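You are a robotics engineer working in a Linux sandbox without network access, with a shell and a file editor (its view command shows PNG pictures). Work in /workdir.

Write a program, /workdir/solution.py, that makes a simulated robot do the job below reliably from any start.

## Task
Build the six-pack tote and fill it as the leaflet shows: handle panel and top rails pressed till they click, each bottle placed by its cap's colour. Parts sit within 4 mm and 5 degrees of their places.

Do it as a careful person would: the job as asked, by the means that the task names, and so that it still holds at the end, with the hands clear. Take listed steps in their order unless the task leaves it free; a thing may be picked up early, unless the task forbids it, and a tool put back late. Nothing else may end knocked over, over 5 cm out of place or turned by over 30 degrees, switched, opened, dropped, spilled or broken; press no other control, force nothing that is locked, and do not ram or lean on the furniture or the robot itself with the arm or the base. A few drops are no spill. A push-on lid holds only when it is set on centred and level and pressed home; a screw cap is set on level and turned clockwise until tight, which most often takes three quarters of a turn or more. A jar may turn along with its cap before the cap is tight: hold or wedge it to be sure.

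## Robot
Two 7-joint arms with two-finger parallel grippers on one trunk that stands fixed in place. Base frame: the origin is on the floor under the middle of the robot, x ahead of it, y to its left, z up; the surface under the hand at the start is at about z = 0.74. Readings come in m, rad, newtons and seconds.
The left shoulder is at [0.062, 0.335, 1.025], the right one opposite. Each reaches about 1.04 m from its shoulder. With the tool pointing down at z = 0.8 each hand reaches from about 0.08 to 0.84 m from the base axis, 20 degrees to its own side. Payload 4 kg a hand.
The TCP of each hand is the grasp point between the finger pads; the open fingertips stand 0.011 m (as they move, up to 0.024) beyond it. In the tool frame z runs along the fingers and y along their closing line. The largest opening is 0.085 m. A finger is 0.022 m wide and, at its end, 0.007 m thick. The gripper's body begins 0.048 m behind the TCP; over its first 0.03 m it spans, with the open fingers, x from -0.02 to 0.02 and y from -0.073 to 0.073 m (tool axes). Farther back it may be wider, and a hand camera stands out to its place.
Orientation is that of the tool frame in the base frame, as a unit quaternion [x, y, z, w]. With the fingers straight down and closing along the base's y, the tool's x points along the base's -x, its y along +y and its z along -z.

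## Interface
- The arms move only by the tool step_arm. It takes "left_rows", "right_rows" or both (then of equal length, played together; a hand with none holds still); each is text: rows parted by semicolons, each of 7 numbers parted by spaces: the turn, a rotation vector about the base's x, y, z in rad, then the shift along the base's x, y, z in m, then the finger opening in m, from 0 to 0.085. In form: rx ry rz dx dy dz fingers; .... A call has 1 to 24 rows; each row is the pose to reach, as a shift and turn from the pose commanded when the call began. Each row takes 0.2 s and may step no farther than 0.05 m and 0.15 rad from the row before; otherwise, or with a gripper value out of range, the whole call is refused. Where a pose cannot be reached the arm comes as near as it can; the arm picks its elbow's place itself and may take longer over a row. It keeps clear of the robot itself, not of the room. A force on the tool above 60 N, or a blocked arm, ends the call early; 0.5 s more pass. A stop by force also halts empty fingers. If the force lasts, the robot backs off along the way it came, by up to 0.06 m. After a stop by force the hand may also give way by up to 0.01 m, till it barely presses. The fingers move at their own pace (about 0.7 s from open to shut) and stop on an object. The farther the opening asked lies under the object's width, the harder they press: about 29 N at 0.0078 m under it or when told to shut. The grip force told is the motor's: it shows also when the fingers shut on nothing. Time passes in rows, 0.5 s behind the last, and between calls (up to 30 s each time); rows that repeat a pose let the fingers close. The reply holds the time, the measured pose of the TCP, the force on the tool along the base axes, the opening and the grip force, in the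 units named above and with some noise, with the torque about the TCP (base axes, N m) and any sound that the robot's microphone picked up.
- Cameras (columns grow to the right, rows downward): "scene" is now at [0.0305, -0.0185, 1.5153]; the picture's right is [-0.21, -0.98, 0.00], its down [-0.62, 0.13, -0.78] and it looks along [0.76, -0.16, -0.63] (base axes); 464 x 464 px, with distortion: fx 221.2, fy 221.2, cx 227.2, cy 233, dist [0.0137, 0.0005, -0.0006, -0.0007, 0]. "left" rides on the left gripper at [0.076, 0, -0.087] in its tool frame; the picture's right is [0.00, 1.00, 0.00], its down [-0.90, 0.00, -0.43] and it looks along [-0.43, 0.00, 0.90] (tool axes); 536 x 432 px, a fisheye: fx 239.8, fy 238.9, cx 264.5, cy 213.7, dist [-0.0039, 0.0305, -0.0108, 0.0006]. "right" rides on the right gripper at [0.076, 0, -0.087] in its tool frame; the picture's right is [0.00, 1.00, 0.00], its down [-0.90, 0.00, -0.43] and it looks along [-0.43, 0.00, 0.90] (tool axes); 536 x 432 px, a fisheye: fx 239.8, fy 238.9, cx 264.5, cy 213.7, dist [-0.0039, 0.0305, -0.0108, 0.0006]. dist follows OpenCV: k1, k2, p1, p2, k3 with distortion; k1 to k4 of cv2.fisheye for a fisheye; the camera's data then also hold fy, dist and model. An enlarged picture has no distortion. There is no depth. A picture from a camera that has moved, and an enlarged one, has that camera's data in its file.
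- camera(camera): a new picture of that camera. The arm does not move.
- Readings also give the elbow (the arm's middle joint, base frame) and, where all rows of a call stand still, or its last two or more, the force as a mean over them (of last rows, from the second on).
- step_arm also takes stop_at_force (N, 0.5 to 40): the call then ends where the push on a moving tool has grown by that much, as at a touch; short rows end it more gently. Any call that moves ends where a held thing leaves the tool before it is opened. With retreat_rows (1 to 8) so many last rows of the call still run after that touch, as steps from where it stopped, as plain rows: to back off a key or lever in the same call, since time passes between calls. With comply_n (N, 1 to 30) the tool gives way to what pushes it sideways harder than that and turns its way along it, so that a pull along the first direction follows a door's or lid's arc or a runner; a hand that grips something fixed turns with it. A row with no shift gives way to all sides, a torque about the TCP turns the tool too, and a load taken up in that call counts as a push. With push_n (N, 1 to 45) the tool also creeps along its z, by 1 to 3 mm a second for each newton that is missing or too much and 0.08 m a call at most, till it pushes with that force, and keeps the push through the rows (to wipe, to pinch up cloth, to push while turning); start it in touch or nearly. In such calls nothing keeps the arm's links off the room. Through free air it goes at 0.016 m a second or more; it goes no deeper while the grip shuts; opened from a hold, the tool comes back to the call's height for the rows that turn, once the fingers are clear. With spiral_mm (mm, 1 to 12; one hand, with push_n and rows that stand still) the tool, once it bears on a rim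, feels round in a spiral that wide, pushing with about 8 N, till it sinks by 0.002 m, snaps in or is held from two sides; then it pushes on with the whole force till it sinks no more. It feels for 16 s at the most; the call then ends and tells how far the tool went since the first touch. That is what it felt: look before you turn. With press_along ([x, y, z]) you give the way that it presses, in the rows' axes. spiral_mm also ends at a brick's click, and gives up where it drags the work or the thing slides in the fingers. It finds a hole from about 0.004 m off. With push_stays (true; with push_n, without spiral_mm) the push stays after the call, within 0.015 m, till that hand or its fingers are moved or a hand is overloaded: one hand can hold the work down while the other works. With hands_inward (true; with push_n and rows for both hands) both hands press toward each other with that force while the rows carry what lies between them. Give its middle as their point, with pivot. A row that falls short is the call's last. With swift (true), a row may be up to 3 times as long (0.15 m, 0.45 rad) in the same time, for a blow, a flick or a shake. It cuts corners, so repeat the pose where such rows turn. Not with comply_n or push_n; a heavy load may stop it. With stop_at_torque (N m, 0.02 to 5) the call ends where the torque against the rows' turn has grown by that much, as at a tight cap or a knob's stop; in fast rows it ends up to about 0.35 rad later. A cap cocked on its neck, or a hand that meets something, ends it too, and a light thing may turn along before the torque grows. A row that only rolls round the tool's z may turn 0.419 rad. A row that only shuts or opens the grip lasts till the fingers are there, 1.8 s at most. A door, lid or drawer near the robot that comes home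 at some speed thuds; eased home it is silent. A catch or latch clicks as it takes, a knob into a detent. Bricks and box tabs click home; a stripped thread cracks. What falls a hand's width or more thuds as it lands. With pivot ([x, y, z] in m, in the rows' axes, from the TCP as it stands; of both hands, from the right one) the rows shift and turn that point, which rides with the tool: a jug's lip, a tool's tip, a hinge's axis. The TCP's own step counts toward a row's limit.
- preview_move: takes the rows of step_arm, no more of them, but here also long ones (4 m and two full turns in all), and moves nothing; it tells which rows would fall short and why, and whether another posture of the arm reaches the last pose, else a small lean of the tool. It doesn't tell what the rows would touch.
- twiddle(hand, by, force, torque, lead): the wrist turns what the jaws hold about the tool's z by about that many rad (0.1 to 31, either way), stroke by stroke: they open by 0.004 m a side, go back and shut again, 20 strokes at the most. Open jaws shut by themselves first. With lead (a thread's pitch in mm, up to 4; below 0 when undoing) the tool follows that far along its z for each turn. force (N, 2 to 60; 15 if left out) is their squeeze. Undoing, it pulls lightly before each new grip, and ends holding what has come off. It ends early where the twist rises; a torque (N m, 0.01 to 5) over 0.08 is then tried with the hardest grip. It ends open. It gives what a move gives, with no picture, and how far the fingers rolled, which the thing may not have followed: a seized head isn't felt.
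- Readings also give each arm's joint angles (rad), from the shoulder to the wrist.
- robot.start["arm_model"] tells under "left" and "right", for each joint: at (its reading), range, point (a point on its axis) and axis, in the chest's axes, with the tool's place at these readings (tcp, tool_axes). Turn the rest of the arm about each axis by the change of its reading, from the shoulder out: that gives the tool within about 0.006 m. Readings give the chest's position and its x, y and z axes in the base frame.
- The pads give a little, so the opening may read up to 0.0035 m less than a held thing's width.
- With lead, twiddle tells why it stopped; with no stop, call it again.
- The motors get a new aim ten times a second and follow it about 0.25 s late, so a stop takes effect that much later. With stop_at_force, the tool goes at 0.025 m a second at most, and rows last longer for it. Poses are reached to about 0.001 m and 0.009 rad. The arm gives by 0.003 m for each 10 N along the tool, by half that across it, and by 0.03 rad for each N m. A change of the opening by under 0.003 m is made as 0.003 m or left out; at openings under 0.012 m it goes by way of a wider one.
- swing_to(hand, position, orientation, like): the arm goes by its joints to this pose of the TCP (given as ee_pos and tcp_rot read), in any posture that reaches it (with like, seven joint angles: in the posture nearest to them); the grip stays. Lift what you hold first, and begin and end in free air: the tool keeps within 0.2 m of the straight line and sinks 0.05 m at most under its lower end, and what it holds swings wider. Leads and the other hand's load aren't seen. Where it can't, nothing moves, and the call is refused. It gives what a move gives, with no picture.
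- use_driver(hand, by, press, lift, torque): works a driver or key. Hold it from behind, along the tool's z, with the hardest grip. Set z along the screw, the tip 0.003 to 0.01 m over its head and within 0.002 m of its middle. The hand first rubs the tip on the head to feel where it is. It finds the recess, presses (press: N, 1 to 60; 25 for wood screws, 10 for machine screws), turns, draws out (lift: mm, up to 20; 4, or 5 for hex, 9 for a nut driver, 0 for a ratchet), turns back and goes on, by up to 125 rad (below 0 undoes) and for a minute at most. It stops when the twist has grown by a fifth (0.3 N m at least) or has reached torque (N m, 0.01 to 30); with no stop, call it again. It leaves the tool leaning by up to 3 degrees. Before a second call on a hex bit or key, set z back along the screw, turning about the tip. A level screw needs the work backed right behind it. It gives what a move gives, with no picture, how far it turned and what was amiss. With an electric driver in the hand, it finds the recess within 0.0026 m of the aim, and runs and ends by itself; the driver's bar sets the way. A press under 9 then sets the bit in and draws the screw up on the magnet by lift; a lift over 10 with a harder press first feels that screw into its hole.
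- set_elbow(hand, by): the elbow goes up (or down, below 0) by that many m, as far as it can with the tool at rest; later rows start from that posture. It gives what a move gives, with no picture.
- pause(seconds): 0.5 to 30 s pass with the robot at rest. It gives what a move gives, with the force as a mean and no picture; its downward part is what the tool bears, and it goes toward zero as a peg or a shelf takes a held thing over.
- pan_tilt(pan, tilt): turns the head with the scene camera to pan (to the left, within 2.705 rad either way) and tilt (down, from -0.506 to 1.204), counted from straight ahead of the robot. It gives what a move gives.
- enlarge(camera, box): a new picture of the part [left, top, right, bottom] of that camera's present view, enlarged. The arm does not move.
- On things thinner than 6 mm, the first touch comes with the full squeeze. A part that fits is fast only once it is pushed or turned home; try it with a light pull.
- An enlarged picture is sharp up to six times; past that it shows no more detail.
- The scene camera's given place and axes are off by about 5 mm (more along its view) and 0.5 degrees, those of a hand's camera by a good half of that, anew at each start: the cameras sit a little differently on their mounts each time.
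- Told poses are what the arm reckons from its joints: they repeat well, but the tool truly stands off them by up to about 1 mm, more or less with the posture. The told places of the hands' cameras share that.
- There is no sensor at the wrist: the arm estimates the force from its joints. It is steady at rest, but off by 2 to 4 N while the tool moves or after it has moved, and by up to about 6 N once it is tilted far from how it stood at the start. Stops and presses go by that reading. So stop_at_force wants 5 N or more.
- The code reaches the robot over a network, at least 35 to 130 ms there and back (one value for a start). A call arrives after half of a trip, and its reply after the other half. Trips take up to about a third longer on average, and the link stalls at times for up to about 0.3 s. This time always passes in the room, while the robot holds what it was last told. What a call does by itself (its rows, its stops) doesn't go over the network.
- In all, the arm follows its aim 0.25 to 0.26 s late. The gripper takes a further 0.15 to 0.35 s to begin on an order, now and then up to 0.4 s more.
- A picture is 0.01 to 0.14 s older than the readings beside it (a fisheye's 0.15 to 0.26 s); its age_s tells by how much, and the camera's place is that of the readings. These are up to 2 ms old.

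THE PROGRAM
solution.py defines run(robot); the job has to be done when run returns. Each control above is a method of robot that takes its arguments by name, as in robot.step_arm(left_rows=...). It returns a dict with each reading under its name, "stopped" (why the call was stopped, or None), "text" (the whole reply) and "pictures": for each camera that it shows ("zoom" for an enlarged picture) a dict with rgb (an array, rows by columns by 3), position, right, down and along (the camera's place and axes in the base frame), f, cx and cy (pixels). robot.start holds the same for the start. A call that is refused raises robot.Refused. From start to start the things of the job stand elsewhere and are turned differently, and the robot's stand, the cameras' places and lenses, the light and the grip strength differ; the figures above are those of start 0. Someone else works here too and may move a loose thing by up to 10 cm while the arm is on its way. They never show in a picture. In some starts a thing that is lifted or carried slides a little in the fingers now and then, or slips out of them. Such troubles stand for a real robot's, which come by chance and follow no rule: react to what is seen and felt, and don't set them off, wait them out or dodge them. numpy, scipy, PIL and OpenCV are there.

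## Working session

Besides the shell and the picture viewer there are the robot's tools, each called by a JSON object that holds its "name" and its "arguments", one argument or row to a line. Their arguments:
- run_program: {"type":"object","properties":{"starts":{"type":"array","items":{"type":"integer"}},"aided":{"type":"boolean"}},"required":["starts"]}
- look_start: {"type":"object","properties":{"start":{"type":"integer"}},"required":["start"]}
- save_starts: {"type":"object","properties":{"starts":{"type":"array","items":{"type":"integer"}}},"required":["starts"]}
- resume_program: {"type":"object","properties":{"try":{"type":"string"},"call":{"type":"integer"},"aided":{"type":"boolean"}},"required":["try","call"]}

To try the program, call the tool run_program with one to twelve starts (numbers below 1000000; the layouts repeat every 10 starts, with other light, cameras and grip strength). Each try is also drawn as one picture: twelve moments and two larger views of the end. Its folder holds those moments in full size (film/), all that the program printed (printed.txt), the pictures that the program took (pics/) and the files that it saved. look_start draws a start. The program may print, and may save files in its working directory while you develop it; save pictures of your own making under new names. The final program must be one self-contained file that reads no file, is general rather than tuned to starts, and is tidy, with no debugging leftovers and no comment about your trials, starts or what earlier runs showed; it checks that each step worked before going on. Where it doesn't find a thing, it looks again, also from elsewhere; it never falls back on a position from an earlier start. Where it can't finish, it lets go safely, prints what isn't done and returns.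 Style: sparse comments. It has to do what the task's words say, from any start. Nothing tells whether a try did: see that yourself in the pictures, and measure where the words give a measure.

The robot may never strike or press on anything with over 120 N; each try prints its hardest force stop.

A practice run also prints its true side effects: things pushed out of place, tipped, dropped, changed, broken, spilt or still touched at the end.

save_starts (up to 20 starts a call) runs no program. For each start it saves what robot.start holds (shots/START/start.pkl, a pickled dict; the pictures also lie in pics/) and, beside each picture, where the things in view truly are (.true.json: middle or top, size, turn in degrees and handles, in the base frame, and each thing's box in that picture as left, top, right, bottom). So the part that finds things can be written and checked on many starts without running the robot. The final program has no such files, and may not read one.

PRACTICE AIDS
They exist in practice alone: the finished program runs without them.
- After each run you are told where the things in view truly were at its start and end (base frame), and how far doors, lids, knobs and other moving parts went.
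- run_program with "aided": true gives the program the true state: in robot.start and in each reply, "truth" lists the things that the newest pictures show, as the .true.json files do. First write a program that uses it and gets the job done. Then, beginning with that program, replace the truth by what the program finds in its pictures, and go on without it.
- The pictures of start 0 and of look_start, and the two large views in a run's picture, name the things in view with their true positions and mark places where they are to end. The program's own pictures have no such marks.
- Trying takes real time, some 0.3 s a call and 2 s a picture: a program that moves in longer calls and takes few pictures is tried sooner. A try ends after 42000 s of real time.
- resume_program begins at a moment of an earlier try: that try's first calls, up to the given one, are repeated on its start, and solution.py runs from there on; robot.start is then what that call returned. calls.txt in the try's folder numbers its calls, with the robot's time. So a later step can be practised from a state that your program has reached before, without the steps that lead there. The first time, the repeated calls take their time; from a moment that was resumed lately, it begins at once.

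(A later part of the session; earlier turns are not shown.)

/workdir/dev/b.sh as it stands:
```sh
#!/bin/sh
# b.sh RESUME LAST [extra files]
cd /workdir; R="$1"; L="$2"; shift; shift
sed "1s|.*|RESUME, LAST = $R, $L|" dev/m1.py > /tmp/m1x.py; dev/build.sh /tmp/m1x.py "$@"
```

```bash
cd /workdir; cp -r src src_v28; dev/b.sh None 99; wc -l solution.py; nproc; (nohup python3 dev/dry.py 33 60 > /tmp/dry33.txt 2>&1 &); cat dev/m1.py; cat dev/dry.py
```

```text
2893 solution.py
2
RESUME, LAST = None, 99
def main(robot):
    if RESUME:
        jobs = [load_state('/workdir/runs/%s.pkl' % r, robot) for r in RESUME]
        def off(j):
            if 'left_ee_pos' in robot.start: return sum(np.abs(j.arms[h].T[:3, 3] - robot.start[h + '_ee_pos']).sum() for h in HANDS)
            return min(np.linalg.norm(j.eyes.place(h)[:3, 3] - p['position']) for h in j.eyes.lens for p in robot.start['pictures'].values())
        job = min(jobs, key=off); note('resumed', [off(j) for j in jobs]); upgrade(job)
    else:
        job = Job(robot); job.prepare(); job.done = 0; save_state(job, 0)
    while job.missing() and job.done < LAST:
        before_step(job)
        job.persist(job.fit_next); job.done = len(job.steps) - len(job.missing()); save_state(job, job.done)
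        if not job.missing(): job.persist(job.inspect)
    job.let_go()
    note('DONE'); job.eyes.look('scene', together(job.family(job.floor)).corners(), 0.03)
def before_step(job): pass
def upgrade(job):
    if not hasattr(job, 'lost'): job.lost, job.rng = [], np.random.default_rng(0)
    for t in job.things:
        for k, v in dict(fallen=False, fitted=t.seat is not None, trace=(), bound=None).items(): t.__dict__.setdefault(k, v)
    for t in job.things + job.lost:
        if t.__dict__.get('origin') is None: t.origin = t.trace[1][0][1] if t.trace else t.T
    job.table.colour = 'table'; job.trouble = None
    for t in job.things + job.lost: t.__dict__.pop('shape', None)
_persist, _errs = Job.persist, [0]
def persist(self, step):
    seen = []
    def once():
        if len(seen) > 3 and len(set(seen[-4:])) == 1: raise RuntimeError('gave up: ' + seen[-1])
        try: return step()
        except Trouble as e:
            seen.append(str(e)); _errs[0] += 1
            if not isinstance(e, Slipped) and not isinstance(self.robot, Replay): save_state(self, 'e%d' % _errs[0])
            raise
    return _persist(self, once)
Job.persist = persist
Replay = globals().get('Replay', type(None))
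_review = Job.review
def review(self):
    if not self.lost or isinstance(self.robot, Replay): return _review(self)
    self.park_free(); _errs[0] += 1; save_state(self, 'l%d' % _errs[0]); _review(self); save_state(self, 't%d' % _errs[0])
Job.review = review
_upgrade = upgrade
def upgrade(job):
    _upgrade(job)
    for a in job.arms.values(): a.rest = pose((0.47, 0.77 * a.side, 1.12), pointing(42 * a.side, 18))
# dry.py SEED0 SEED1 : plans the whole job on random layouts, with an ideal robot and no pictures
import sys,time,os
os.environ['OMP_NUM_THREADS']=os.environ['OPENBLAS_NUM_THREADS']='1'
exec(open('/workdir/dev/top.py').read())
cv2.setNumThreads(1)
LOG=[]; RISK={}
def note(*a): LOG.append(' '.join(map(_fmt,a)))
START=pickle.load(open('/workdir/runs/025_start30/log.pkl','rb'))['start']
class Fake:
    class Refused(Exception): pass
    start=START
def layout(seed,wide=1.0):
    rng=np.random.default_rng(seed); job=Job(Fake()); job.height=0.74
    job.rim=np.array([(.495,-.76),(1.2,-.76),(1.2,.47),(.495,.47)],np.float32)
    job.table=Shape('table').solid([(*c/MM,z) for c in job.rim for z in (-40,0)])
    g=grid(np.array([.8,0]),.96,.012); g=np.c_[g,np.full(len(g),.74)]; job.top=g[job.on_table(g,.01)]
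    def rack(name,shape,kinds,pitch,foot):
        base=Thing(name,shape,np.eye(4)); return [base]+[part(k,flat(0,(i-(len(kinds)-1)/2)*pitch,foot,0),base) for i,k in enumerate(kinds)]
    B=BOTTLES
    while True:
        spec=[([Thing('floor',FLOOR,np.eye(4))],(.69,.755),(-.2,-.12),(-8,8)),([Thing('leaflet',LEAFLET,np.eye(4))],(.94,1.02),(-.18,-.02),(-12,12)),
          (rack('panel rack',PANEL_RACK,[CROSS_DIVIDER]*2+[END_PANEL]*2+[HANDLE_PANEL],.038,.018),(.6,.75),(.05,.16),(-22,22)),
          (rack('slat rack',SLAT_RACK,[PLAIN]*2+[NAMED]*2+[PLAIN]*2,.034,.006),(.63,.78),(-.48,-.38),(-29,29)),
          ([part(TOP_RAIL,np.eye(4))],(.53,.62),(-.34,-.04),(55,125)),([part(TOP_RAIL,np.eye(4))],(.85,.95),(-.26,-.04),(55,125) if rng.random()<.8 else (0,180)),
          ([part(B['yellow'],np.eye(4))],(.555,.64),(.26,.41),(0,0)),([part(B['red'],np.eye(4))],(.62,.78),(.25,.41),(0,0)),([part(B['blue'],np.eye(4))],(.8,.96),(.14,.41),(0,0)),
          ([part(B['blue'],np.eye(4))],(.555,.66),(-.725,-.56),(0,0)),([part(B['yellow'],np.eye(4))],(.62,.78),(-.72,-.56),(0,0)),([part(B['red'],np.eye(4))],(.81,.96),(-.72,-.54),(0,0))]
        job.things=[]
        for things,xs,ys,yaws in spec:
            for _ in range(60):
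                put(things,flat(rng.uniform(*xs),rng.uniform(*ys),.74+.016*(things[0].name=='floor'),rng.uniform(*yaws)))
                pts=np.vstack([apply(T,s.wires) for s,T in pieces_of(things)])
                if job.clearance(pieces_of(job.things))(pts).min()>(.018 if things[0].round else .011): break
            else: break
            job.things+=things
        else: break
    job.floor,job.leaflet=job.things[:2]
    for a in job.arms.values(): a.T=a.aim=a.rest; a.elbow=a.posture(a.T)[1]; a.q=a.posture(a.T)[2]; a.job=job
    job.steps=WOODWORK+RAILS+[(BOTTLES[(CAPS*2)[i]],CELLS[i]) for i in (1,0,2,4,3,5)]
    return job
def go(self,T):
    self.T=self.aim=T; sw=self.swivel(T); _,self.elbow,self.q=self.posture(T,sw)
    if self.load: self.load.T=T@self.hold
def send(self,poses,**o):
    job=self.job
    for T in poses:
        s=max(self.slack(T),self.slack(T,OUTWARD))
        if s<-.008: note('REACH',self.name,s/MM,T,sys._getframe(2).f_code.co_name); break
    if not o:
        obs=job.around(self.load)+job.other(self).pieces()
        for T in list(poses)[1::2]:
            g=gap(hand_at(T,self.width),obs,.001)
            if g<-.0015: note('BUMP',self.name,g/MM,T,sys._getframe(2).f_code.co_name); break
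    if self.load and sys._getframe(2).f_code.co_name=='travel':
        P=[self.aim@self.hold]+[T@self.hold for T in poses]; c=self.load.shape.ball[0]
        for a,b in zip(P,P[1:]):
            low=min(apply(b@t,s.hull)[:,2].min() for s,t in self.load.pieces)-job.height; ds=max(np.linalg.norm(apply(a-b,self.load.shape.hull),axis=1).max(),0)
            RISK.setdefault((len(job.steps)-len(job.missing()),self.load.name),[]).append((ds,low,apply(b,c)[0]))
    T=poses[-1]
    if self.load and 'stop_at_force' in o:
        low=min(apply(T@self.hold@t,s.hull)[:,2].min() for s,t in self.load.pieces)
        if low<job.height: T=raised(T,job.height-low)
    go(self,T)
def grip(self,o): self.opening=self.width=o; return o
def seize(self,thing,grasp,width):
    self.opening=0; self.width=self.held_width=width; self.load=thing; self.hold=inv(self.T)@thing.T; return True
Arm.send,Arm.grip,Arm.seize=send,grip,seize
Arm.swing=lambda self,T,sw=0: (note('swing',self.name,sys._getframe(1).f_code.co_name),go(self,T))
Arm.raise_elbow=lambda self:None
Arm.flipped=Arm.wound=False
Eyes.look=lambda *a,**k:None
Bench.measure=lambda *a,**k:1
Bench.locate=Job.sight=Job.gauge=lambda *a,**k:True
Bench.review=lambda self:self.park_free()
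_press=Job.press
def press(self,thing):
    arm,touch=self.touch(thing,0); arm.heard.append('click'); arm.move(raised(touch,.04))
Job.press=press
def fit(*a,**k): pass
def persist(self,step):
    seen=[]
    def once():
        if len(seen)>4: raise RuntimeError('gave up: '+seen[-1])
        try: return step()
        except Trouble as e: seen.append(str(e)); raise
    return _persist(self,once)
Job.persist=persist
_watch=Job.watch
def watch(self,holder,goal):
    _watch(self,holder,goal)
    if self.other(holder).resting: note('NOWATCH',holder.load.name)
Job.watch=watch
def dry(seed):
    job=layout(seed); del LOG[:]; RISK.clear(); t0=time.time(); im=top(pieces_of(job.things),job.rim); res='ok'
    try:
        for arm in job.arms.values():
            for heading,lean,height in ((20*arm.side-20,45,.14),(-95*arm.side,25,.17),(-20*arm.side,10,.17)): job.peer(arm,job.floor.T[:3,3],heading,lean,height)
            job.park(arm)
        job.persist(job.make_room); job.build(); job.let_go()
    except Exception as e: res='FAIL %r'%e; LOG.append(_tb.format_exc())
    os.makedirs('/tmp/dry',exist_ok=True); cv2.imwrite('/tmp/dry/%d.png'%seed,np.hstack([im,top(pieces_of(job.things),job.rim)])); open('/tmp/dry/%d.txt'%seed,'w').write('\n'.join(LOG)+'\n')
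    R={k:np.array(v) for k,v in RISK.items()}
    if os.environ.get('RISK'): print(' '.join('%s:%d/%d/%d'%(k[1][:1]+k[1].split()[-1][:1],100*v[:,0].sum(),100*v[:,1].max(),100*v[:,2].min()) for k,v in R.items()),'risk %.3f'%sum((v[:,0]*v[:,1]).sum() for v in R.values()))
    odd=[l[:60] for l in LOG if l.split()[0] in ('AGAIN','REACH','BUMP','NOWATCH') or 'withdraw' in l]
    print(seed,res,19-len(job.missing()),'%.0fs'%(time.time()-t0),'maxcost %.1f'%max([0]+[float(re.search(r'(left|right) (\S+)',l)[2]) for l in LOG if l.startswith('PLAN')]),sorted(set(odd))[:5],flush=True)
    return job
import re
if __name__=='__main__' and sys.argv[0].endswith('dry.py'):
    for seed in range(int(sys.argv[1]),int(sys.argv[2])): dry(seed)
```

{"name": "run_program", "arguments": {
  "starts": [110,111,112,113,114,115,116,117,118,119]
}}

```text
start 110: the program ran to its end; ended at 1749 s after 1116 calls; force stops 0; side effects: none; picture: runs/030_start110/film.png
truly, at the start (base frame, m): tote floor middle [0.705, -0.185, 0.748], turned -93.0 degrees; end panel middle [0.626, 0.095, 0.806], turned -79.0 degrees; cross divider middle [0.641, 0.02, 0.787], turned 11.0 degrees; end panel middle [0.618, 0.132, 0.806], turned -79.0 degrees; cross divider middle [0.633, 0.057, 0.787], turned 11.0 degrees; plain slat middle [0.75, -0.377, 0.762], turned 5.0 degrees; plain slat middle [0.753, -0.411, 0.762], turned 5.0 degrees; name slat middle [0.756, -0.445, 0.762], turned 5.0 degrees; name slat middle [0.759, -0.479, 0.762], turned 5.0 degrees; plain slat middle [0.762, -0.513, 0.762], turned 5.0 degrees; plain slat middle [0.765, -0.547, 0.762], turned 5.0 degrees; yellow-capped bottle middle [0.605, 0.323, 0.853], turned -170.0 degrees; red-capped bottle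 middle [0.695, 0.334, 0.853], turned -82.0 degrees; blue-capped bottle middle [0.883, 0.147, 0.853], turned 87.0 degrees; yellow-capped bottle middle [0.715, -0.686, 0.853], turned -84.0 degrees; red-capped bottle middle [0.828, -0.679, 0.853], turned 117.0 degrees
truly, at the end (base frame, m): tote floor middle [0.619, -0.178, 0.748], turned -93.0 degrees; end panel middle [0.625, -0.07, 0.804], turned 87.0 degrees; cross divider middle [0.617, -0.213, 0.785], turned -3.0 degrees; end panel middle [0.614, -0.286, 0.804], turned -93.0 degrees; cross divider middle [0.621, -0.143, 0.785], turned -3.0 degrees; plain slat middle [0.548, -0.174, 0.772], turned 87.0 degrees; name slat middle [0.548, -0.174, 0.804], turned 87.0 degrees; plain slat middle [0.69, -0.182, 0.835], turned 87.0 degrees; plain slat middle [0.548, -0.175, 0.835], turned 87.0 degrees; yellow-capped bottle middle [0.587, -0.108, 0.869], turned -169.0 degrees; red-capped bottle middle [0.584, -0.175, 0.869], turned -54.0 degrees; blue-capped bottle middle [0.579, -0.247, 0.869], turned 71.0 degrees; yellow-capped bottle middle [0.659, -0.109, 0.869], turned 7.0 degrees; red-capped bottle middle [0.656, -0.181, 0.869], turned 144.0 degrees; blue-capped bottle middle [0.652, -0.25, 0.869], turned -62.0 degrees; handle panel middle [0.619, -0.178, 0.853], turned -93.0 degrees

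start 111: the program ran to its end; ended at 2004 s after 1296 calls; force stops 0; side effects: none; picture: runs/030_start111/film.png
truly, at the start (base frame, m): tote floor middle [0.719, -0.164, 0.748], turned -85.0 degrees; end panel middle [0.69, 0.112, 0.806], turned -78.0 degrees; cross divider middle [0.705, 0.038, 0.787], turned 12.0 degrees; end panel middle [0.682, 0.149, 0.806], turned -78.0 degrees; cross divider middle [0.697, 0.075, 0.787], turned 12.0 degrees; plain slat middle [0.622, -0.354, 0.762], turned 20.0 degrees; plain slat middle [0.634, -0.386, 0.762], turned 20.0 degrees; name slat middle [0.646, -0.418, 0.762], turned 20.0 degrees; name slat middle [0.657, -0.45, 0.762], turned 20.0 degrees; plain slat middle [0.669, -0.482, 0.762], turned 20.0 degrees; plain slat middle [0.681, -0.514, 0.762], turned 20.0 degrees; yellow-capped bottle middle [0.569, 0.32, 0.853], turned -101.0 degrees; red-capped bottle middle [0.689, 0.312, 0.853], turned -66.0 degrees; blue-capped bottle middle [0.895, 0.358, 0.853], turned 170.0 degrees; yellow-capped bottle middle [0.664, -0.604, 0.853], turned 84.0 degrees; red-capped bottle middle [0.862, -0.667, 0.853], turned 110.0 degrees
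truly, at the end (base frame, m): tote floor middle [0.623, -0.15, 0.748], turned -85.0 degrees; end panel middle [0.613, -0.042, 0.804], turned 95.0 degrees; cross divider middle [0.626, -0.185, 0.785], turned 5.0 degrees; end panel middle [0.633, -0.257, 0.804], turned -85.0 degrees; cross divider middle [0.62, -0.115, 0.785], turned 5.0 degrees; plain slat middle [0.552, -0.157, 0.772], turned 95.0 degrees; name slat middle [0.552, -0.156, 0.804], turned 95.0 degrees; plain slat middle [0.694, -0.143, 0.835], turned 95.0 degrees; plain slat middle [0.552, -0.156, 0.835], turned 95.0 degrees; yellow-capped bottle middle [0.58, -0.084, 0.869], turned -81.0 degrees; red-capped bottle middle [0.66, -0.148, 0.869], turned -32.0 degrees; blue-capped bottle middle [0.595, -0.223, 0.869], turned 145.0 degrees; yellow-capped bottle middle [0.652, -0.076, 0.869], turned -179.0 degrees; red-capped bottle middle [0.586, -0.153, 0.869], turned 130.0 degrees; blue-capped bottle middle [0.666, -0.217, 0.869], turned 120.0 degrees; handle panel middle [0.623, -0.15, 0.853], turned -85.0 degrees

start 112: the program ran to its end; ended at 1968 s after 1197 calls; force stops 0; side effects: none; picture: runs/030_start112/film.png
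truly, at the start (base frame, m): tote floor middle [0.709, -0.131, 0.748], turned -96.0 degrees; end panel middle [0.661, 0.135, 0.806], turned -91.0 degrees; cross divider middle [0.659, 0.059, 0.787], turned -1.0 degrees; end panel middle [0.662, 0.173, 0.806], turned -91.0 degrees; cross divider middle [0.66, 0.097, 0.787], turned -1.0 degrees; plain slat middle [0.664, -0.353, 0.762], turned 27.0 degrees; plain slat middle [0.679, -0.384, 0.762], turned 27.0 degrees; name slat middle [0.694, -0.414, 0.762], turned 27.0 degrees; name slat middle [0.71, -0.444, 0.762], turned 27.0 degrees; plain slat middle [0.725, -0.475, 0.762], turned 27.0 degrees; plain slat middle [0.74, -0.505, 0.762], turned 27.0 degrees; yellow-capped bottle middle [0.6, 0.298, 0.853], turned -28.0 degrees; red-capped bottle middle [0.761, 0.382, 0.853], turned -63.0 degrees; blue-capped bottle middle [0.921, 0.286, 0.853], turned -67.0 degrees; yellow-capped bottle middle [0.74, -0.607, 0.853], turned 91.0 degrees; red-capped bottle middle [0.942, -0.589, 0.853], turned 135.0 degrees
truly, at the end (base frame, m): tote floor middle [0.624, -0.12, 0.748], turned -96.0 degrees; end panel middle [0.634, -0.012, 0.804], turned 84.0 degrees; cross divider middle [0.627, -0.085, 0.785], turned -6.0 degrees; end panel middle [0.613, -0.228, 0.804], turned -95.0 degrees; cross divider middle [0.62, -0.155, 0.785], turned -6.0 degrees; plain slat middle [0.553, -0.113, 0.772], turned 85.0 degrees; name slat middle [0.553, -0.113, 0.804], turned 85.0 degrees; plain slat middle [0.694, -0.127, 0.835], turned 84.0 degrees; plain slat middle [0.553, -0.113, 0.835], turned 85.0 degrees; yellow-capped bottle middle [0.595, -0.047, 0.869], turned -33.0 degrees; red-capped bottle middle [0.66, -0.125,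 0.869], turned -53.0 degrees; blue-capped bottle middle [0.582, -0.185, 0.869], turned -72.0 degrees; yellow-capped bottle middle [0.667, -0.055, 0.869], turned 161.0 degrees; red-capped bottle middle [0.587, -0.118, 0.869], turned 160.0 degrees; blue-capped bottle middle [0.653, -0.192, 0.869], turned -119.0 degrees; handle panel middle [0.624, -0.12, 0.853], turned -95.0 degrees

start 113: the program ran to its end; ended at 1951 s after 1174 calls; force stops 0; side effects: none; picture: runs/030_start113/film.png
truly, at the start (base frame, m): tote floor middle [0.72, -0.15, 0.748], turned -90.0 degrees; end panel middle [0.656, 0.132, 0.806], turned -102.0 degrees; cross divider middle [0.641, 0.058, 0.787], turned -12.0 degrees; end panel middle [0.664, 0.17, 0.806], turned -102.0 degrees; cross divider middle [0.648, 0.095, 0.787], turned -12.0 degrees; plain slat middle [0.736, -0.332, 0.762], turned 17.0 degrees; plain slat middle [0.747, -0.365, 0.762], turned 17.0 degrees; name slat middle [0.757, -0.397, 0.762], turned 17.0 degrees; name slat middle [0.767, -0.429, 0.762], turned 17.0 degrees; plain slat middle [0.777, -0.462, 0.762], turned 17.0 degrees; plain slat middle [0.787, -0.494, 0.762], turned 17.0 degrees; yellow-capped bottle middle [0.615, 0.392, 0.853], turned -91.0 degrees; red-capped bottle middle [0.695, 0.297, 0.853], turned -102.0 degrees; blue-capped bottle middle [0.864, 0.395, 0.853], turned 6.0 degrees; yellow-capped bottle middle [0.663, -0.592, 0.853], turned 15.0 degrees; red-capped bottle middle [0.862, -0.641, 0.853], turned -166.0 degrees
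truly, at the end (base frame, m): tote floor middle [0.624, -0.144, 0.748], turned -90.0 degrees; end panel middle [0.625, -0.036, 0.804], turned 90.0 degrees; cross divider middle [0.624, -0.109, 0.785], turned 0.0 degrees; end panel middle [0.624, -0.252, 0.804], turned -90.0 degrees; cross divider middle [0.624, -0.179, 0.785], turned 0.0 degrees; plain slat middle [0.553, -0.144, 0.772], turned 90.0 degrees; name slat middle [0.696, -0.145, 0.804], turned 90.0 degrees; name slat middle [0.553, -0.144, 0.804], turned 90.0 degrees; plain slat middle [0.696, -0.144, 0.835], turned 90.0 degrees; plain slat middle [0.553, -0.143, 0.835], turned 90.0 degrees; yellow-capped bottle middle [0.589, -0.074, 0.869], turned -76.0 degrees; red-capped bottle middle [0.659, -0.143, 0.869], turned -72.0 degrees; blue-capped bottle middle [0.59, -0.212, 0.869], turned -24.0 degrees; yellow-capped bottle middle [0.662, -0.076, 0.869], turned 105.0 degrees; red-capped bottle middle [0.588, -0.143, 0.869], turned -166.0 degrees; blue-capped bottle middle [0.66, -0.214, 0.869], turned -114.0 degrees

start 114: the program ran to its end; ended at 1856 s after 1165 calls; force stops 0; side effects: none; picture: runs/030_start114/film.png
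truly, at the start (base frame, m): tote floor middle [0.74, -0.193, 0.748], turned -94.0 degrees; end panel middle [0.619, 0.064, 0.806], turned -92.0 degrees; cross divider middle [0.617, -0.012, 0.787], turned -2.0 degrees; end panel middle [0.62, 0.102, 0.806], turned -92.0 degrees; cross divider middle [0.618, 0.026, 0.787], turned -2.0 degrees; plain slat middle [0.692, -0.356, 0.762], turned 2.0 degrees; plain slat middle [0.693, -0.39, 0.762], turned 2.0 degrees; name slat middle [0.694, -0.424, 0.762], turned 2.0 degrees; name slat middle [0.695, -0.458, 0.762], turned 2.0 degrees; plain slat middle [0.696, -0.492, 0.762], turned 2.0 degrees; plain slat middle [0.697, -0.526, 0.762], turned 2.0 degrees; yellow-capped bottle middle [0.595, 0.276, 0.853], turned -117.0 degrees; red-capped bottle middle [0.689, 0.308, 0.853], turned -100.0 degrees; blue-capped bottle middle [0.803, 0.237, 0.853], turned 63.0 degrees; yellow-capped bottle middle [0.622, -0.591, 0.853], turned -88.0 degrees; red-capped bottle middle [0.904, -0.665, 0.853], turned 40.0 degrees
truly, at the end (base frame, m): tote floor middle [0.599, -0.18, 0.748], turned -94.0 degrees; end panel middle [0.606, -0.072, 0.804], turned 86.0 degrees; cross divider middle [0.601, -0.144, 0.785], turned -4.0 degrees; end panel middle [0.592, -0.287, 0.804], turned -94.0 degrees; cross divider middle [0.596, -0.214, 0.785], turned -4.0 degrees; plain slat middle [0.669, -0.184, 0.835], turned 86.0 degrees; name slat middle [0.527, -0.174, 0.804], turned 86.0 degrees; plain slat middle [0.527, -0.174, 0.772], turned 86.0 degrees; plain slat middle [0.527, -0.174, 0.835], turned 86.0 degrees; yellow-capped bottle middle [0.566, -0.107, 0.869], turned -165.0 degrees; red-capped bottle middle [0.634, -0.182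, 0.869], turned -75.0 degrees; blue-capped bottle middle [0.558, -0.245, 0.869], turned 44.0 degrees; yellow-capped bottle middle [0.64, -0.112, 0.869], turned 13.0 degrees; red-capped bottle middle [0.562, -0.177, 0.869], turned 66.0 degrees; blue-capped bottle middle [0.631, -0.252, 0.869], turned 36.0 degrees; handle panel middle [0.599, -0.18, 0.853], turned -94.0 degrees

start 115: the program ran to its end; ended at 1984 s after 1275 calls; force stops 0; side effects: none; picture: runs/030_start115/film.png
truly, at the start (base frame, m): tote floor middle [0.712, -0.169, 0.748], turned -91.0 degrees; end panel middle [0.714, 0.12, 0.806], turned -87.0 degrees; cross divider middle [0.718, 0.045, 0.787], turned 3.0 degrees; end panel middle [0.711, 0.158, 0.806], turned -87.0 degrees; cross divider middle [0.716, 0.083, 0.787], turned 3.0 degrees; plain slat middle [0.668, -0.367, 0.762], turned 16.0 degrees; plain slat middle [0.677, -0.399, 0.762], turned 16.0 degrees; name slat middle [0.686, -0.432, 0.762], turned 16.0 degrees; name slat middle [0.695, -0.465, 0.762], turned 16.0 degrees; plain slat middle [0.704, -0.498, 0.762], turned 16.0 degrees; plain slat middle [0.714, -0.53, 0.762], turned 16.0 degrees; yellow-capped bottle middle [0.568, 0.308, 0.853], turned 148.0 degrees; red-capped bottle middle [0.752, 0.312, 0.853], turned 154.0 degrees; blue-capped bottle middle [0.902, 0.304, 0.853], turned -15.0 degrees; yellow-capped bottle middle [0.707, -0.638, 0.853], turned -70.0 degrees; red-capped bottle middle [0.89, -0.6, 0.853], turned -133.0 degrees
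truly, at the end (base frame, m): tote floor middle [0.617, -0.139, 0.748], turned -90.0 degrees; end panel middle [0.618, -0.03, 0.804], turned 90.0 degrees; cross divider middle [0.617, -0.104, 0.785], turned 0.0 degrees; end panel middle [0.617, -0.247, 0.804], turned -90.0 degrees; cross divider middle [0.617, -0.173, 0.785], turned 0.0 degrees; plain slat middle [0.546, -0.138, 0.772], turned 90.0 degrees; name slat middle [0.546, -0.138, 0.804], turned 90.0 degrees; plain slat middle [0.689, -0.139, 0.835], turned 90.0 degrees; plain slat middle [0.546, -0.139, 0.835], turned 90.0 degrees; yellow-capped bottle middle [0.582, -0.07, 0.869], turned 103.0 degrees; red-capped bottle middle [0.653, -0.139, 0.869], turned -176.0 degrees; blue-capped bottle middle [0.581, -0.208, 0.869], turned 14.0 degrees; yellow-capped bottle middle [0.655, -0.068, 0.869], turned 19.0 degrees; red-capped bottle middle [0.58, -0.139, 0.869], turned -133.0 degrees; blue-capped bottle middle [0.655, -0.209, 0.869], turned -33.0 degrees; handle panel middle [0.617, -0.139, 0.853], turned -90.0 degrees

start 116: the program ran to its end; ended at 1792 s after 1139 calls; force stops 0; side effects: none; picture: runs/030_start116/film.png
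truly, at the start (base frame, m): tote floor middle [0.733, -0.151, 0.748], turned -90.0 degrees; end panel middle [0.72, 0.088, 0.806], turned -93.0 degrees; cross divider middle [0.716, 0.012, 0.787], turned -3.0 degrees; end panel middle [0.722, 0.126, 0.806], turned -93.0 degrees; cross divider middle [0.718, 0.05, 0.787], turned -3.0 degrees; plain slat middle [0.723, -0.31, 0.762], turned 1.0 degrees; plain slat middle [0.723, -0.344, 0.762], turned 1.0 degrees; name slat middle [0.724, -0.378, 0.762], turned 1.0 degrees; name slat middle [0.724, -0.412, 0.762], turned 1.0 degrees; plain slat middle [0.724, -0.446, 0.762], turned 1.0 degrees; plain slat middle [0.725, -0.48, 0.762], turned 1.0 degrees; yellow-capped bottle middle [0.602, 0.361, 0.853], turned -152.0 degrees; red-capped bottle middle [0.713, 0.268, 0.853], turned 153.0 degrees; blue-capped bottle middle [0.949, 0.232, 0.853], turned -177.0 degrees; yellow-capped bottle middle [0.685, -0.607, 0.853], turned -58.0 degrees; red-capped bottle middle [0.89, -0.555, 0.853], turned 22.0 degrees
truly, at the end (base frame, m): tote floor middle [0.602, -0.154, 0.748], turned -90.0 degrees; end panel middle [0.602, -0.046, 0.804], turned 90.0 degrees; cross divider middle [0.602, -0.188, 0.785], turned 0.0 degrees; end panel middle [0.603, -0.262, 0.804], turned -90.0 degrees; cross divider middle [0.602, -0.119, 0.785], turned 0.0 degrees; plain slat middle [0.531, -0.154, 0.772], turned 90.0 degrees; name slat middle [0.531, -0.154, 0.804], turned 90.0 degrees; plain slat middle [0.673, -0.154, 0.835], turned 90.0 degrees; plain slat middle [0.531, -0.154, 0.835], turned 90.0 degrees; yellow-capped bottle middle [0.567, -0.084, 0.869], turned 163.0 degrees; red-capped bottle middle [0.637, -0.154, 0.869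], turned -177.0 degrees; blue-capped bottle middle [0.567, -0.222, 0.869], turned -174.0 degrees; yellow-capped bottle middle [0.638, -0.084, 0.869], turned 32.0 degrees; red-capped bottle middle [0.566, -0.155, 0.869], turned 22.0 degrees; blue-capped bottle middle [0.638, -0.224, 0.869], turned -134.0 degrees; handle panel middle [0.602, -0.154, 0.853], turned -90.0 degrees

start 117: the program ran to its end; ended at 1956 s after 1207 calls; force stops 0; side effects: none; picture: runs/030_start117/film.png
truly, at the start (base frame, m): tote floor middle [0.747, -0.148, 0.748], turned -95.0 degrees; end panel middle [0.674, 0.111, 0.806], turned -75.0 degrees; cross divider middle [0.693, 0.037, 0.787], turned 15.0 degrees; end panel middle [0.664, 0.148, 0.806], turned -75.0 degrees; cross divider middle [0.683, 0.074, 0.787], turned 15.0 degrees; plain slat middle [0.794, -0.349, 0.762], turned -21.0 degrees; plain slat middle [0.782, -0.381, 0.762], turned -21.0 degrees; name slat middle [0.77, -0.413, 0.762], turned -21.0 degrees; name slat middle [0.758, -0.445, 0.762], turned -21.0 degrees; plain slat middle [0.746, -0.477, 0.762], turned -21.0 degrees; plain slat middle [0.733, -0.508, 0.762], turned -21.0 degrees; yellow-capped bottle middle [0.614, 0.316, 0.853], turned 98.0 degrees; red-capped bottle middle [0.7, 0.289, 0.853], turned -102.0 degrees; blue-capped bottle middle [0.909, 0.249, 0.853], turned -120.0 degrees; yellow-capped bottle middle [0.708, -0.612, 0.853], turned -80.0 degrees; red-capped bottle middle [0.938, -0.55, 0.853], turned -44.0 degrees
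truly, at the end (base frame, m): tote floor middle [0.611, -0.136, 0.748], turned -95.0 degrees; end panel middle [0.62, -0.028, 0.804], turned 85.0 degrees; cross divider middle [0.614, -0.102, 0.785], turned -5.0 degrees; end panel middle [0.601, -0.244, 0.804], turned -95.0 degrees; cross divider middle [0.607, -0.171, 0.785], turned -5.0 degrees; plain slat middle [0.539, -0.13, 0.835], turned 85.0 degrees; plain slat middle [0.681, -0.142, 0.835], turned 85.0 degrees; name slat middle [0.539, -0.13, 0.804], turned 85.0 degrees; plain slat middle [0.539, -0.13, 0.772], turned 85.0 degrees; yellow-capped bottle middle [0.582, -0.061, 0.869], turned 93.0 degrees; red-capped bottle middle [0.646, -0.14, 0.869], turned -77.0 degrees; blue-capped bottle middle [0.568, -0.202, 0.869], turned -81.0 degrees; yellow-capped bottle middle [0.654, -0.07, 0.869], turned 5.0 degrees; red-capped bottle middle [0.576, -0.134, 0.869], turned -34.0 degrees; blue-capped bottle middle [0.641, -0.209, 0.869], turned -101.0 degrees; handle panel middle [0.611, -0.136, 0.853], turned -95.0 degrees

start 118: the program ran to its end; ended at 747 s after 293 calls; force stops 0; side effects: none; picture: runs/030_start118/film.png
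truly, at the start (base frame, m): tote floor middle [0.732, -0.17, 0.748], turned -89.0 degrees; end panel middle [0.675, 0.102, 0.806], turned -102.0 degrees; cross divider middle [0.659, 0.028, 0.787], turned -12.0 degrees; end panel middle [0.683, 0.14, 0.806], turned -102.0 degrees; cross divider middle [0.667, 0.065, 0.787], turned -12.0 degrees; plain slat middle [0.655, -0.351, 0.762], turned -5.0 degrees; plain slat middle [0.652, -0.385, 0.762], turned -5.0 degrees; name slat middle [0.649, -0.419, 0.762], turned -5.0 degrees; name slat middle [0.646, -0.453, 0.762], turned -5.0 degrees; plain slat middle [0.643, -0.487, 0.762], turned -5.0 degrees; plain slat middle [0.64, -0.521, 0.762], turned -5.0 degrees; yellow-capped bottle middle [0.568, 0.401, 0.853], turned -113.0 degrees; red-capped bottle middle [0.629, 0.301, 0.853], turned -9.0 degrees; blue-capped bottle middle [0.844, 0.285, 0.853], turned 76.0 degrees; yellow-capped bottle middle [0.707, -0.618, 0.853], turned -85.0 degrees; red-capped bottle middle [0.851, -0.599, 0.853], turned -65.0 degrees
truly, at the end (base frame, m): tote floor middle [0.732, -0.17, 0.748], turned -89.0 degrees; end panel middle [0.718, 0.155, 0.806], turned -126.0 degrees; cross divider middle [0.674, 0.093, 0.787], turned -36.0 degrees; end panel middle [0.741, 0.186, 0.806], turned -126.0 degrees; cross divider middle [0.696, 0.124, 0.787], turned -36.0 degrees; plain slat middle [0.655, -0.351, 0.762], turned -5.0 degrees; plain slat middle [0.652, -0.385, 0.762], turned -5.0 degrees; name slat middle [0.649, -0.419, 0.762], turned -5.0 degrees; name slat middle [0.646, -0.453, 0.762], turned -5.0 degrees; plain slat middle [0.643, -0.487, 0.762], turned -5.0 degrees; plain slat middle [0.64, -0.521, 0.762], turned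 -5.0 degrees; yellow-capped bottle middle [0.568, 0.401, 0.853], turned -113.0 degrees; red-capped bottle middle [0.629, 0.301, 0.853], turned -9.0 degrees; blue-capped bottle middle [0.844, 0.285, 0.853], turned 76.0 degrees; yellow-capped bottle middle [0.707, -0.618, 0.853], turned -85.0 degrees; red-capped bottle middle [0.851, -0.599, 0.853], turned -65.0 degrees
Trouble('the left arm did not arrive: out of reach')

start 119: the program ran to its end; ended at 1908 s after 1139 calls; force stops 0; side effects: none; picture: runs/030_start119/film.png
truly, at the start (base frame, m): tote floor middle [0.696, -0.142, 0.748], turned 89.0 degrees; end panel middle [0.675, 0.141, 0.806], turned -93.0 degrees; cross divider middle [0.671, 0.065, 0.787], turned -3.0 degrees; end panel middle [0.677, 0.179, 0.806], turned -93.0 degrees; cross divider middle [0.673, 0.103, 0.787], turned -3.0 degrees; plain slat middle [0.676, -0.329, 0.762], turned 4.0 degrees; plain slat middle [0.679, -0.362, 0.762], turned 4.0 degrees; name slat middle [0.681, -0.396, 0.762], turned 4.0 degrees; name slat middle [0.684, -0.43, 0.762], turned 4.0 degrees; plain slat middle [0.686, -0.464, 0.762], turned 4.0 degrees; plain slat middle [0.689, -0.498, 0.762], turned 4.0 degrees; yellow-capped bottle middle [0.591, 0.328, 0.853], turned -100.0 degrees; red-capped bottle middle [0.717, 0.331, 0.853], turned -103.0 degrees; blue-capped bottle middle [0.909, 0.335, 0.853], turned -165.0 degrees; yellow-capped bottle middle [0.697, -0.641, 0.853], turned 49.0 degrees; red-capped bottle middle [0.9, -0.706, 0.853], turned 59.0 degrees
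truly, at the end (base frame, m): tote floor middle [0.625, -0.142, 0.748], turned 90.0 degrees; end panel middle [0.624, -0.034, 0.804], turned 90.0 degrees; cross divider middle [0.624, -0.177, 0.785], turned 0.0 degrees; end panel middle [0.625, -0.25, 0.804], turned -90.0 degrees; cross divider middle [0.624, -0.107, 0.785], turned 0.0 degrees; plain slat middle [0.553, -0.141, 0.772], turned 90.0 degrees; name slat middle [0.695, -0.142, 0.804], turned 90.0 degrees; name slat middle [0.553, -0.141, 0.804], turned 90.0 degrees; plain slat middle [0.695, -0.142, 0.835], turned 90.0 degrees; plain slat middle [0.553, -0.142, 0.835], turned 90.0 degrees; yellow-capped bottle middle [0.589, -0.071, 0.869], turned -115.0 degrees; red-capped bottle middle [0.66, -0.143, 0.869], turned -73.0 degrees; blue-capped bottle middle [0.589, -0.211, 0.869], turned -136.0 degrees; yellow-capped bottle middle [0.661, -0.072, 0.869], turned 139.0 degrees; red-capped bottle middle [0.59, -0.141, 0.869], turned 89.0 degrees; blue-capped bottle middle [0.661, -0.212, 0.869], turned 160.0 degrees
```

```bash
cd /workdir; for s in 110 111 112 113 114 115 116 117 119; do echo == $s; grep -E "AGAIN|DROP|MOVED|TROUBLE|DONE|LENGTHWISE" runs/030_start$s/notes.txt | cut -c1-220; done; echo; cut -c1-200 runs/030_start118/notes.txt | head -150; cat /tmp/dry33.txt
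```

```text
== 110
 573  886 AGAIN the right arm has flipped over
 583  912 AGAIN the right arm has flipped over
 598  949 AGAIN the right arm has flipped over
1115 1747 DONE
== 111
 130  204 LENGTHWISE top rail 0.76 0.99 [-14.32  -0.22   0.03  -0.    -0.     0.05]
 702 1047 DROP plain slat [685.2 -520.1 775.3|0.58 -0.08 -159.68] 0.00
 702 1047 AGAIN the plain slat has slipped in the fingers
 733 1105 DROP plain slat [684.6 -522.2 772.9|2.62 -0.19 -159.95] 0.00
 733 1105 AGAIN the plain slat has slipped in the fingers
 823 1251 DROP top rail [803.7 -201.4 793.5|0.10 -0.02 33.31] 0.00
 823 1251 AGAIN the top rail has slipped in the fingers
 984 1496 DROP red-capped bottle [688.8 311.3 769.4|-0.04 -0.11 0.10] 28.90
 984 1496 AGAIN the red-capped bottle has slipped in the fingers
 991 1502 AGAIN the red-capped bottle keeps sliding
1295 2002 DONE
== 112
  95  167 AGAIN the fingers did not close on the top rail
  98  171 LENGTHWISE top rail 0.28 0.99 [30.69 15.96  0.06  0.    0.01 -0.14]
  98  171 MOVED top rail False 0.25 [534.7 -362.6 739.6|0.00 0.00 -95.64] [547.6 -395.1 739.5|0.01 0.03 -95.76]
1196 1966 DONE
== 113
  60   93 MOVED leaflet False 0.67 [860.0 -126.0 740.0|0.00 0.00 0.00] [983.2 -77.0 739.8|-0.00 0.01 -10.12]
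 148  252 DROP end panel [650.2 100.3 859.0|0.01 0.04 -43.12] 0.00
 148  252 AGAIN the end panel has slipped in the fingers
1173 1949 DONE
== 114
  62  101 LENGTHWISE top rail 0.39 0.54 [28.65  6.83  0.06 -0.   -0.   -0.26]
  62  101 AGAIN the top rail was not where it had been
  67  107 MOVED top rail False 0.55 [573.1 -210.6 740.2|-0.00 -0.00 67.31] [599.7 -130.1 740.3|-0.01 -0.00 67.04]
1164 1855 DONE
== 115
1274 1982 DONE
== 116
  85  132 AGAIN the floor was not where it had been
1138 1790 DONE
== 117
  56   91 MOVED leaflet False 0.69 [866.0 -138.0 740.0|0.00 0.00 0.00] [1024.9 -175.1 740.4|0.05 -0.07 1.43]
 972 1558 DROP blue-capped bottle [577.7 -660.8 769.8|0.04 0.07 -0.26] 29.20
 972 1558 AGAIN the blue-capped bottle has slipped in the fingers
 981 1570 AGAIN the blue-capped bottle keeps sliding
1206 1954 DONE
== 119
 483  800 DROP name slat [700.3 -362.7 779.7|-0.48 0.06 26.52] 0.00
 483  800 AGAIN the name slat has slipped in the fingers
1138 1906 DONE

  31   86 STATE e1
  31   86 AGAIN the hand cameras do not find the floor
  41  117 TEXT left hand out of reach, approached as far as the arm can: row 10 (row 10: joint 4 at its end (1 is at the shoulder); short by 0.036 m and 0.052 rad)
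  41  117 STATE e2
  41  117 AGAIN the left arm did not arrive: out of reach
  62  174 STATE e3
  62  174 AGAIN a slat rack is not to be seen
  72  203 TEXT left hand out of reach, approached as far as the arm can: row 10 (row 10: joint 4 at its end (1 is at the shoulder); short by 0.036 m and 0.052 rad)
  72  203 STATE e4
  72  203 AGAIN the left arm did not arrive: out of reach
 103  283 STATE e5
 103  283 AGAIN the hand cameras do not find the floor
 112  301 STATE e6
 112  301 AGAIN the left arm has no free way
 143  386 STATE e7
 143  386 AGAIN the hand cameras do not find the floor
 153  416 TEXT left hand out of reach, approached as far as the arm can: row 10 (row 10: joint 4 at its end (1 is at the shoulder); short by 0.037 m and 0.07 rad)
 153  416 STATE e8
 153  416 AGAIN the left arm did not arrive: out of reach
 177  466 STATE e9
 177  466 AGAIN a blue-capped bottle is not to be seen
 193  509 TEXT left hand out of reach, approached as far as the arm can: row 3 (row 3: joint 4, 7 at its end (1 is at the shoulder); short by 0.007 m and 0.087 rad)
 193  509 STATE e10
 193  509 AGAIN the left arm did not arrive: out of reach
 194  510 TEXT left hand out of reach, approached as far as the arm can: row 2 (row 2: joint 4, 7 at its end (1 is at the shoulder); short by 0.019 m and 0.0 rad)
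 215  559 STATE e11
 215  559 AGAIN a blue-capped bottle is not to be seen
 225  589 TEXT left hand out of reach, approached as far as the arm can: row 10 (row 10: joint 4 at its end (1 is at the shoulder); short by 0.036 m and 0.052 rad)
 225  589 STATE e12
 225  589 AGAIN the left arm did not arrive: out of reach
 249  634 STATE e13
 249  634 AGAIN a blue-capped bottle is not to be seen
 259  667 TEXT left hand out of reach, approached as far as the arm can: row 14 (row 14: joint 4 at its end (1 is at the shoulder); short by 0.039 m and 0.052 rad)
 259  667 STATE e14
 259  667 AGAIN the left arm did not arrive: out of reach
 283  715 STATE e15
 283  715 AGAIN a blue-capped bottle is not to be seen
 293  747 TEXT left hand out of reach, approached as far as the arm can: row 10 (row 10: joint 4 at its end (1 is at the shoulder); short by 0.036 m and 0.052 rad)
 293  747 STATE e16
 293  747 AGAIN the left arm did not arrive: out of reach
 293  747 TROUBLE the left arm did not arrive: out of reach
33 ok 19 135s maxcost 1.4 []
34 ok 19 146s maxcost 3.7 []
35 ok 19 134s maxcost 1.5 []
36 ok 19 124s maxcost 1.5 ['NOWATCH top rail']
37 ok 19 119s maxcost 2.2 ['NOWATCH divider']
38 ok 19 143s maxcost 1.6 []
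39 ok 19 124s maxcost 1.6 []
40 ok 19 99s maxcost 1.4 []
41 FAIL RuntimeError('gave up: no red-capped bottle can be brought to its place') 16 83s maxcost 2.1 ['AGAIN no red-capped bottle can be brought to its place']
42 ok 19 90s maxcost 2.9 []
43 ok 19 90s maxcost 6.0 []
44 ok 19 91s maxcost 10.9 []
45 ok 19 116s maxcost 1.5 ['REACH right -8.23 [879.7 -99.5 758.5|180.00 -47.00 28.24] pu']
46 ok 19 109s maxcost 1.4 []
47 ok 19 142s maxcost 1.4 []
48 ok 19 137s maxcost 1.7 []
49 FAIL RuntimeError('gave up: no red-capped bottle can be brought to its place') 16 117s maxcost 1.5 ['AGAIN no red-capped bottle can be brought to its place']
50 ok 19 115s maxcost 2.2 []
51 ok 19 91s maxcost 1.6 []
52 ok 19 98s maxcost 1.4 []
53 ok 19 93s maxcost 2.1 []
```

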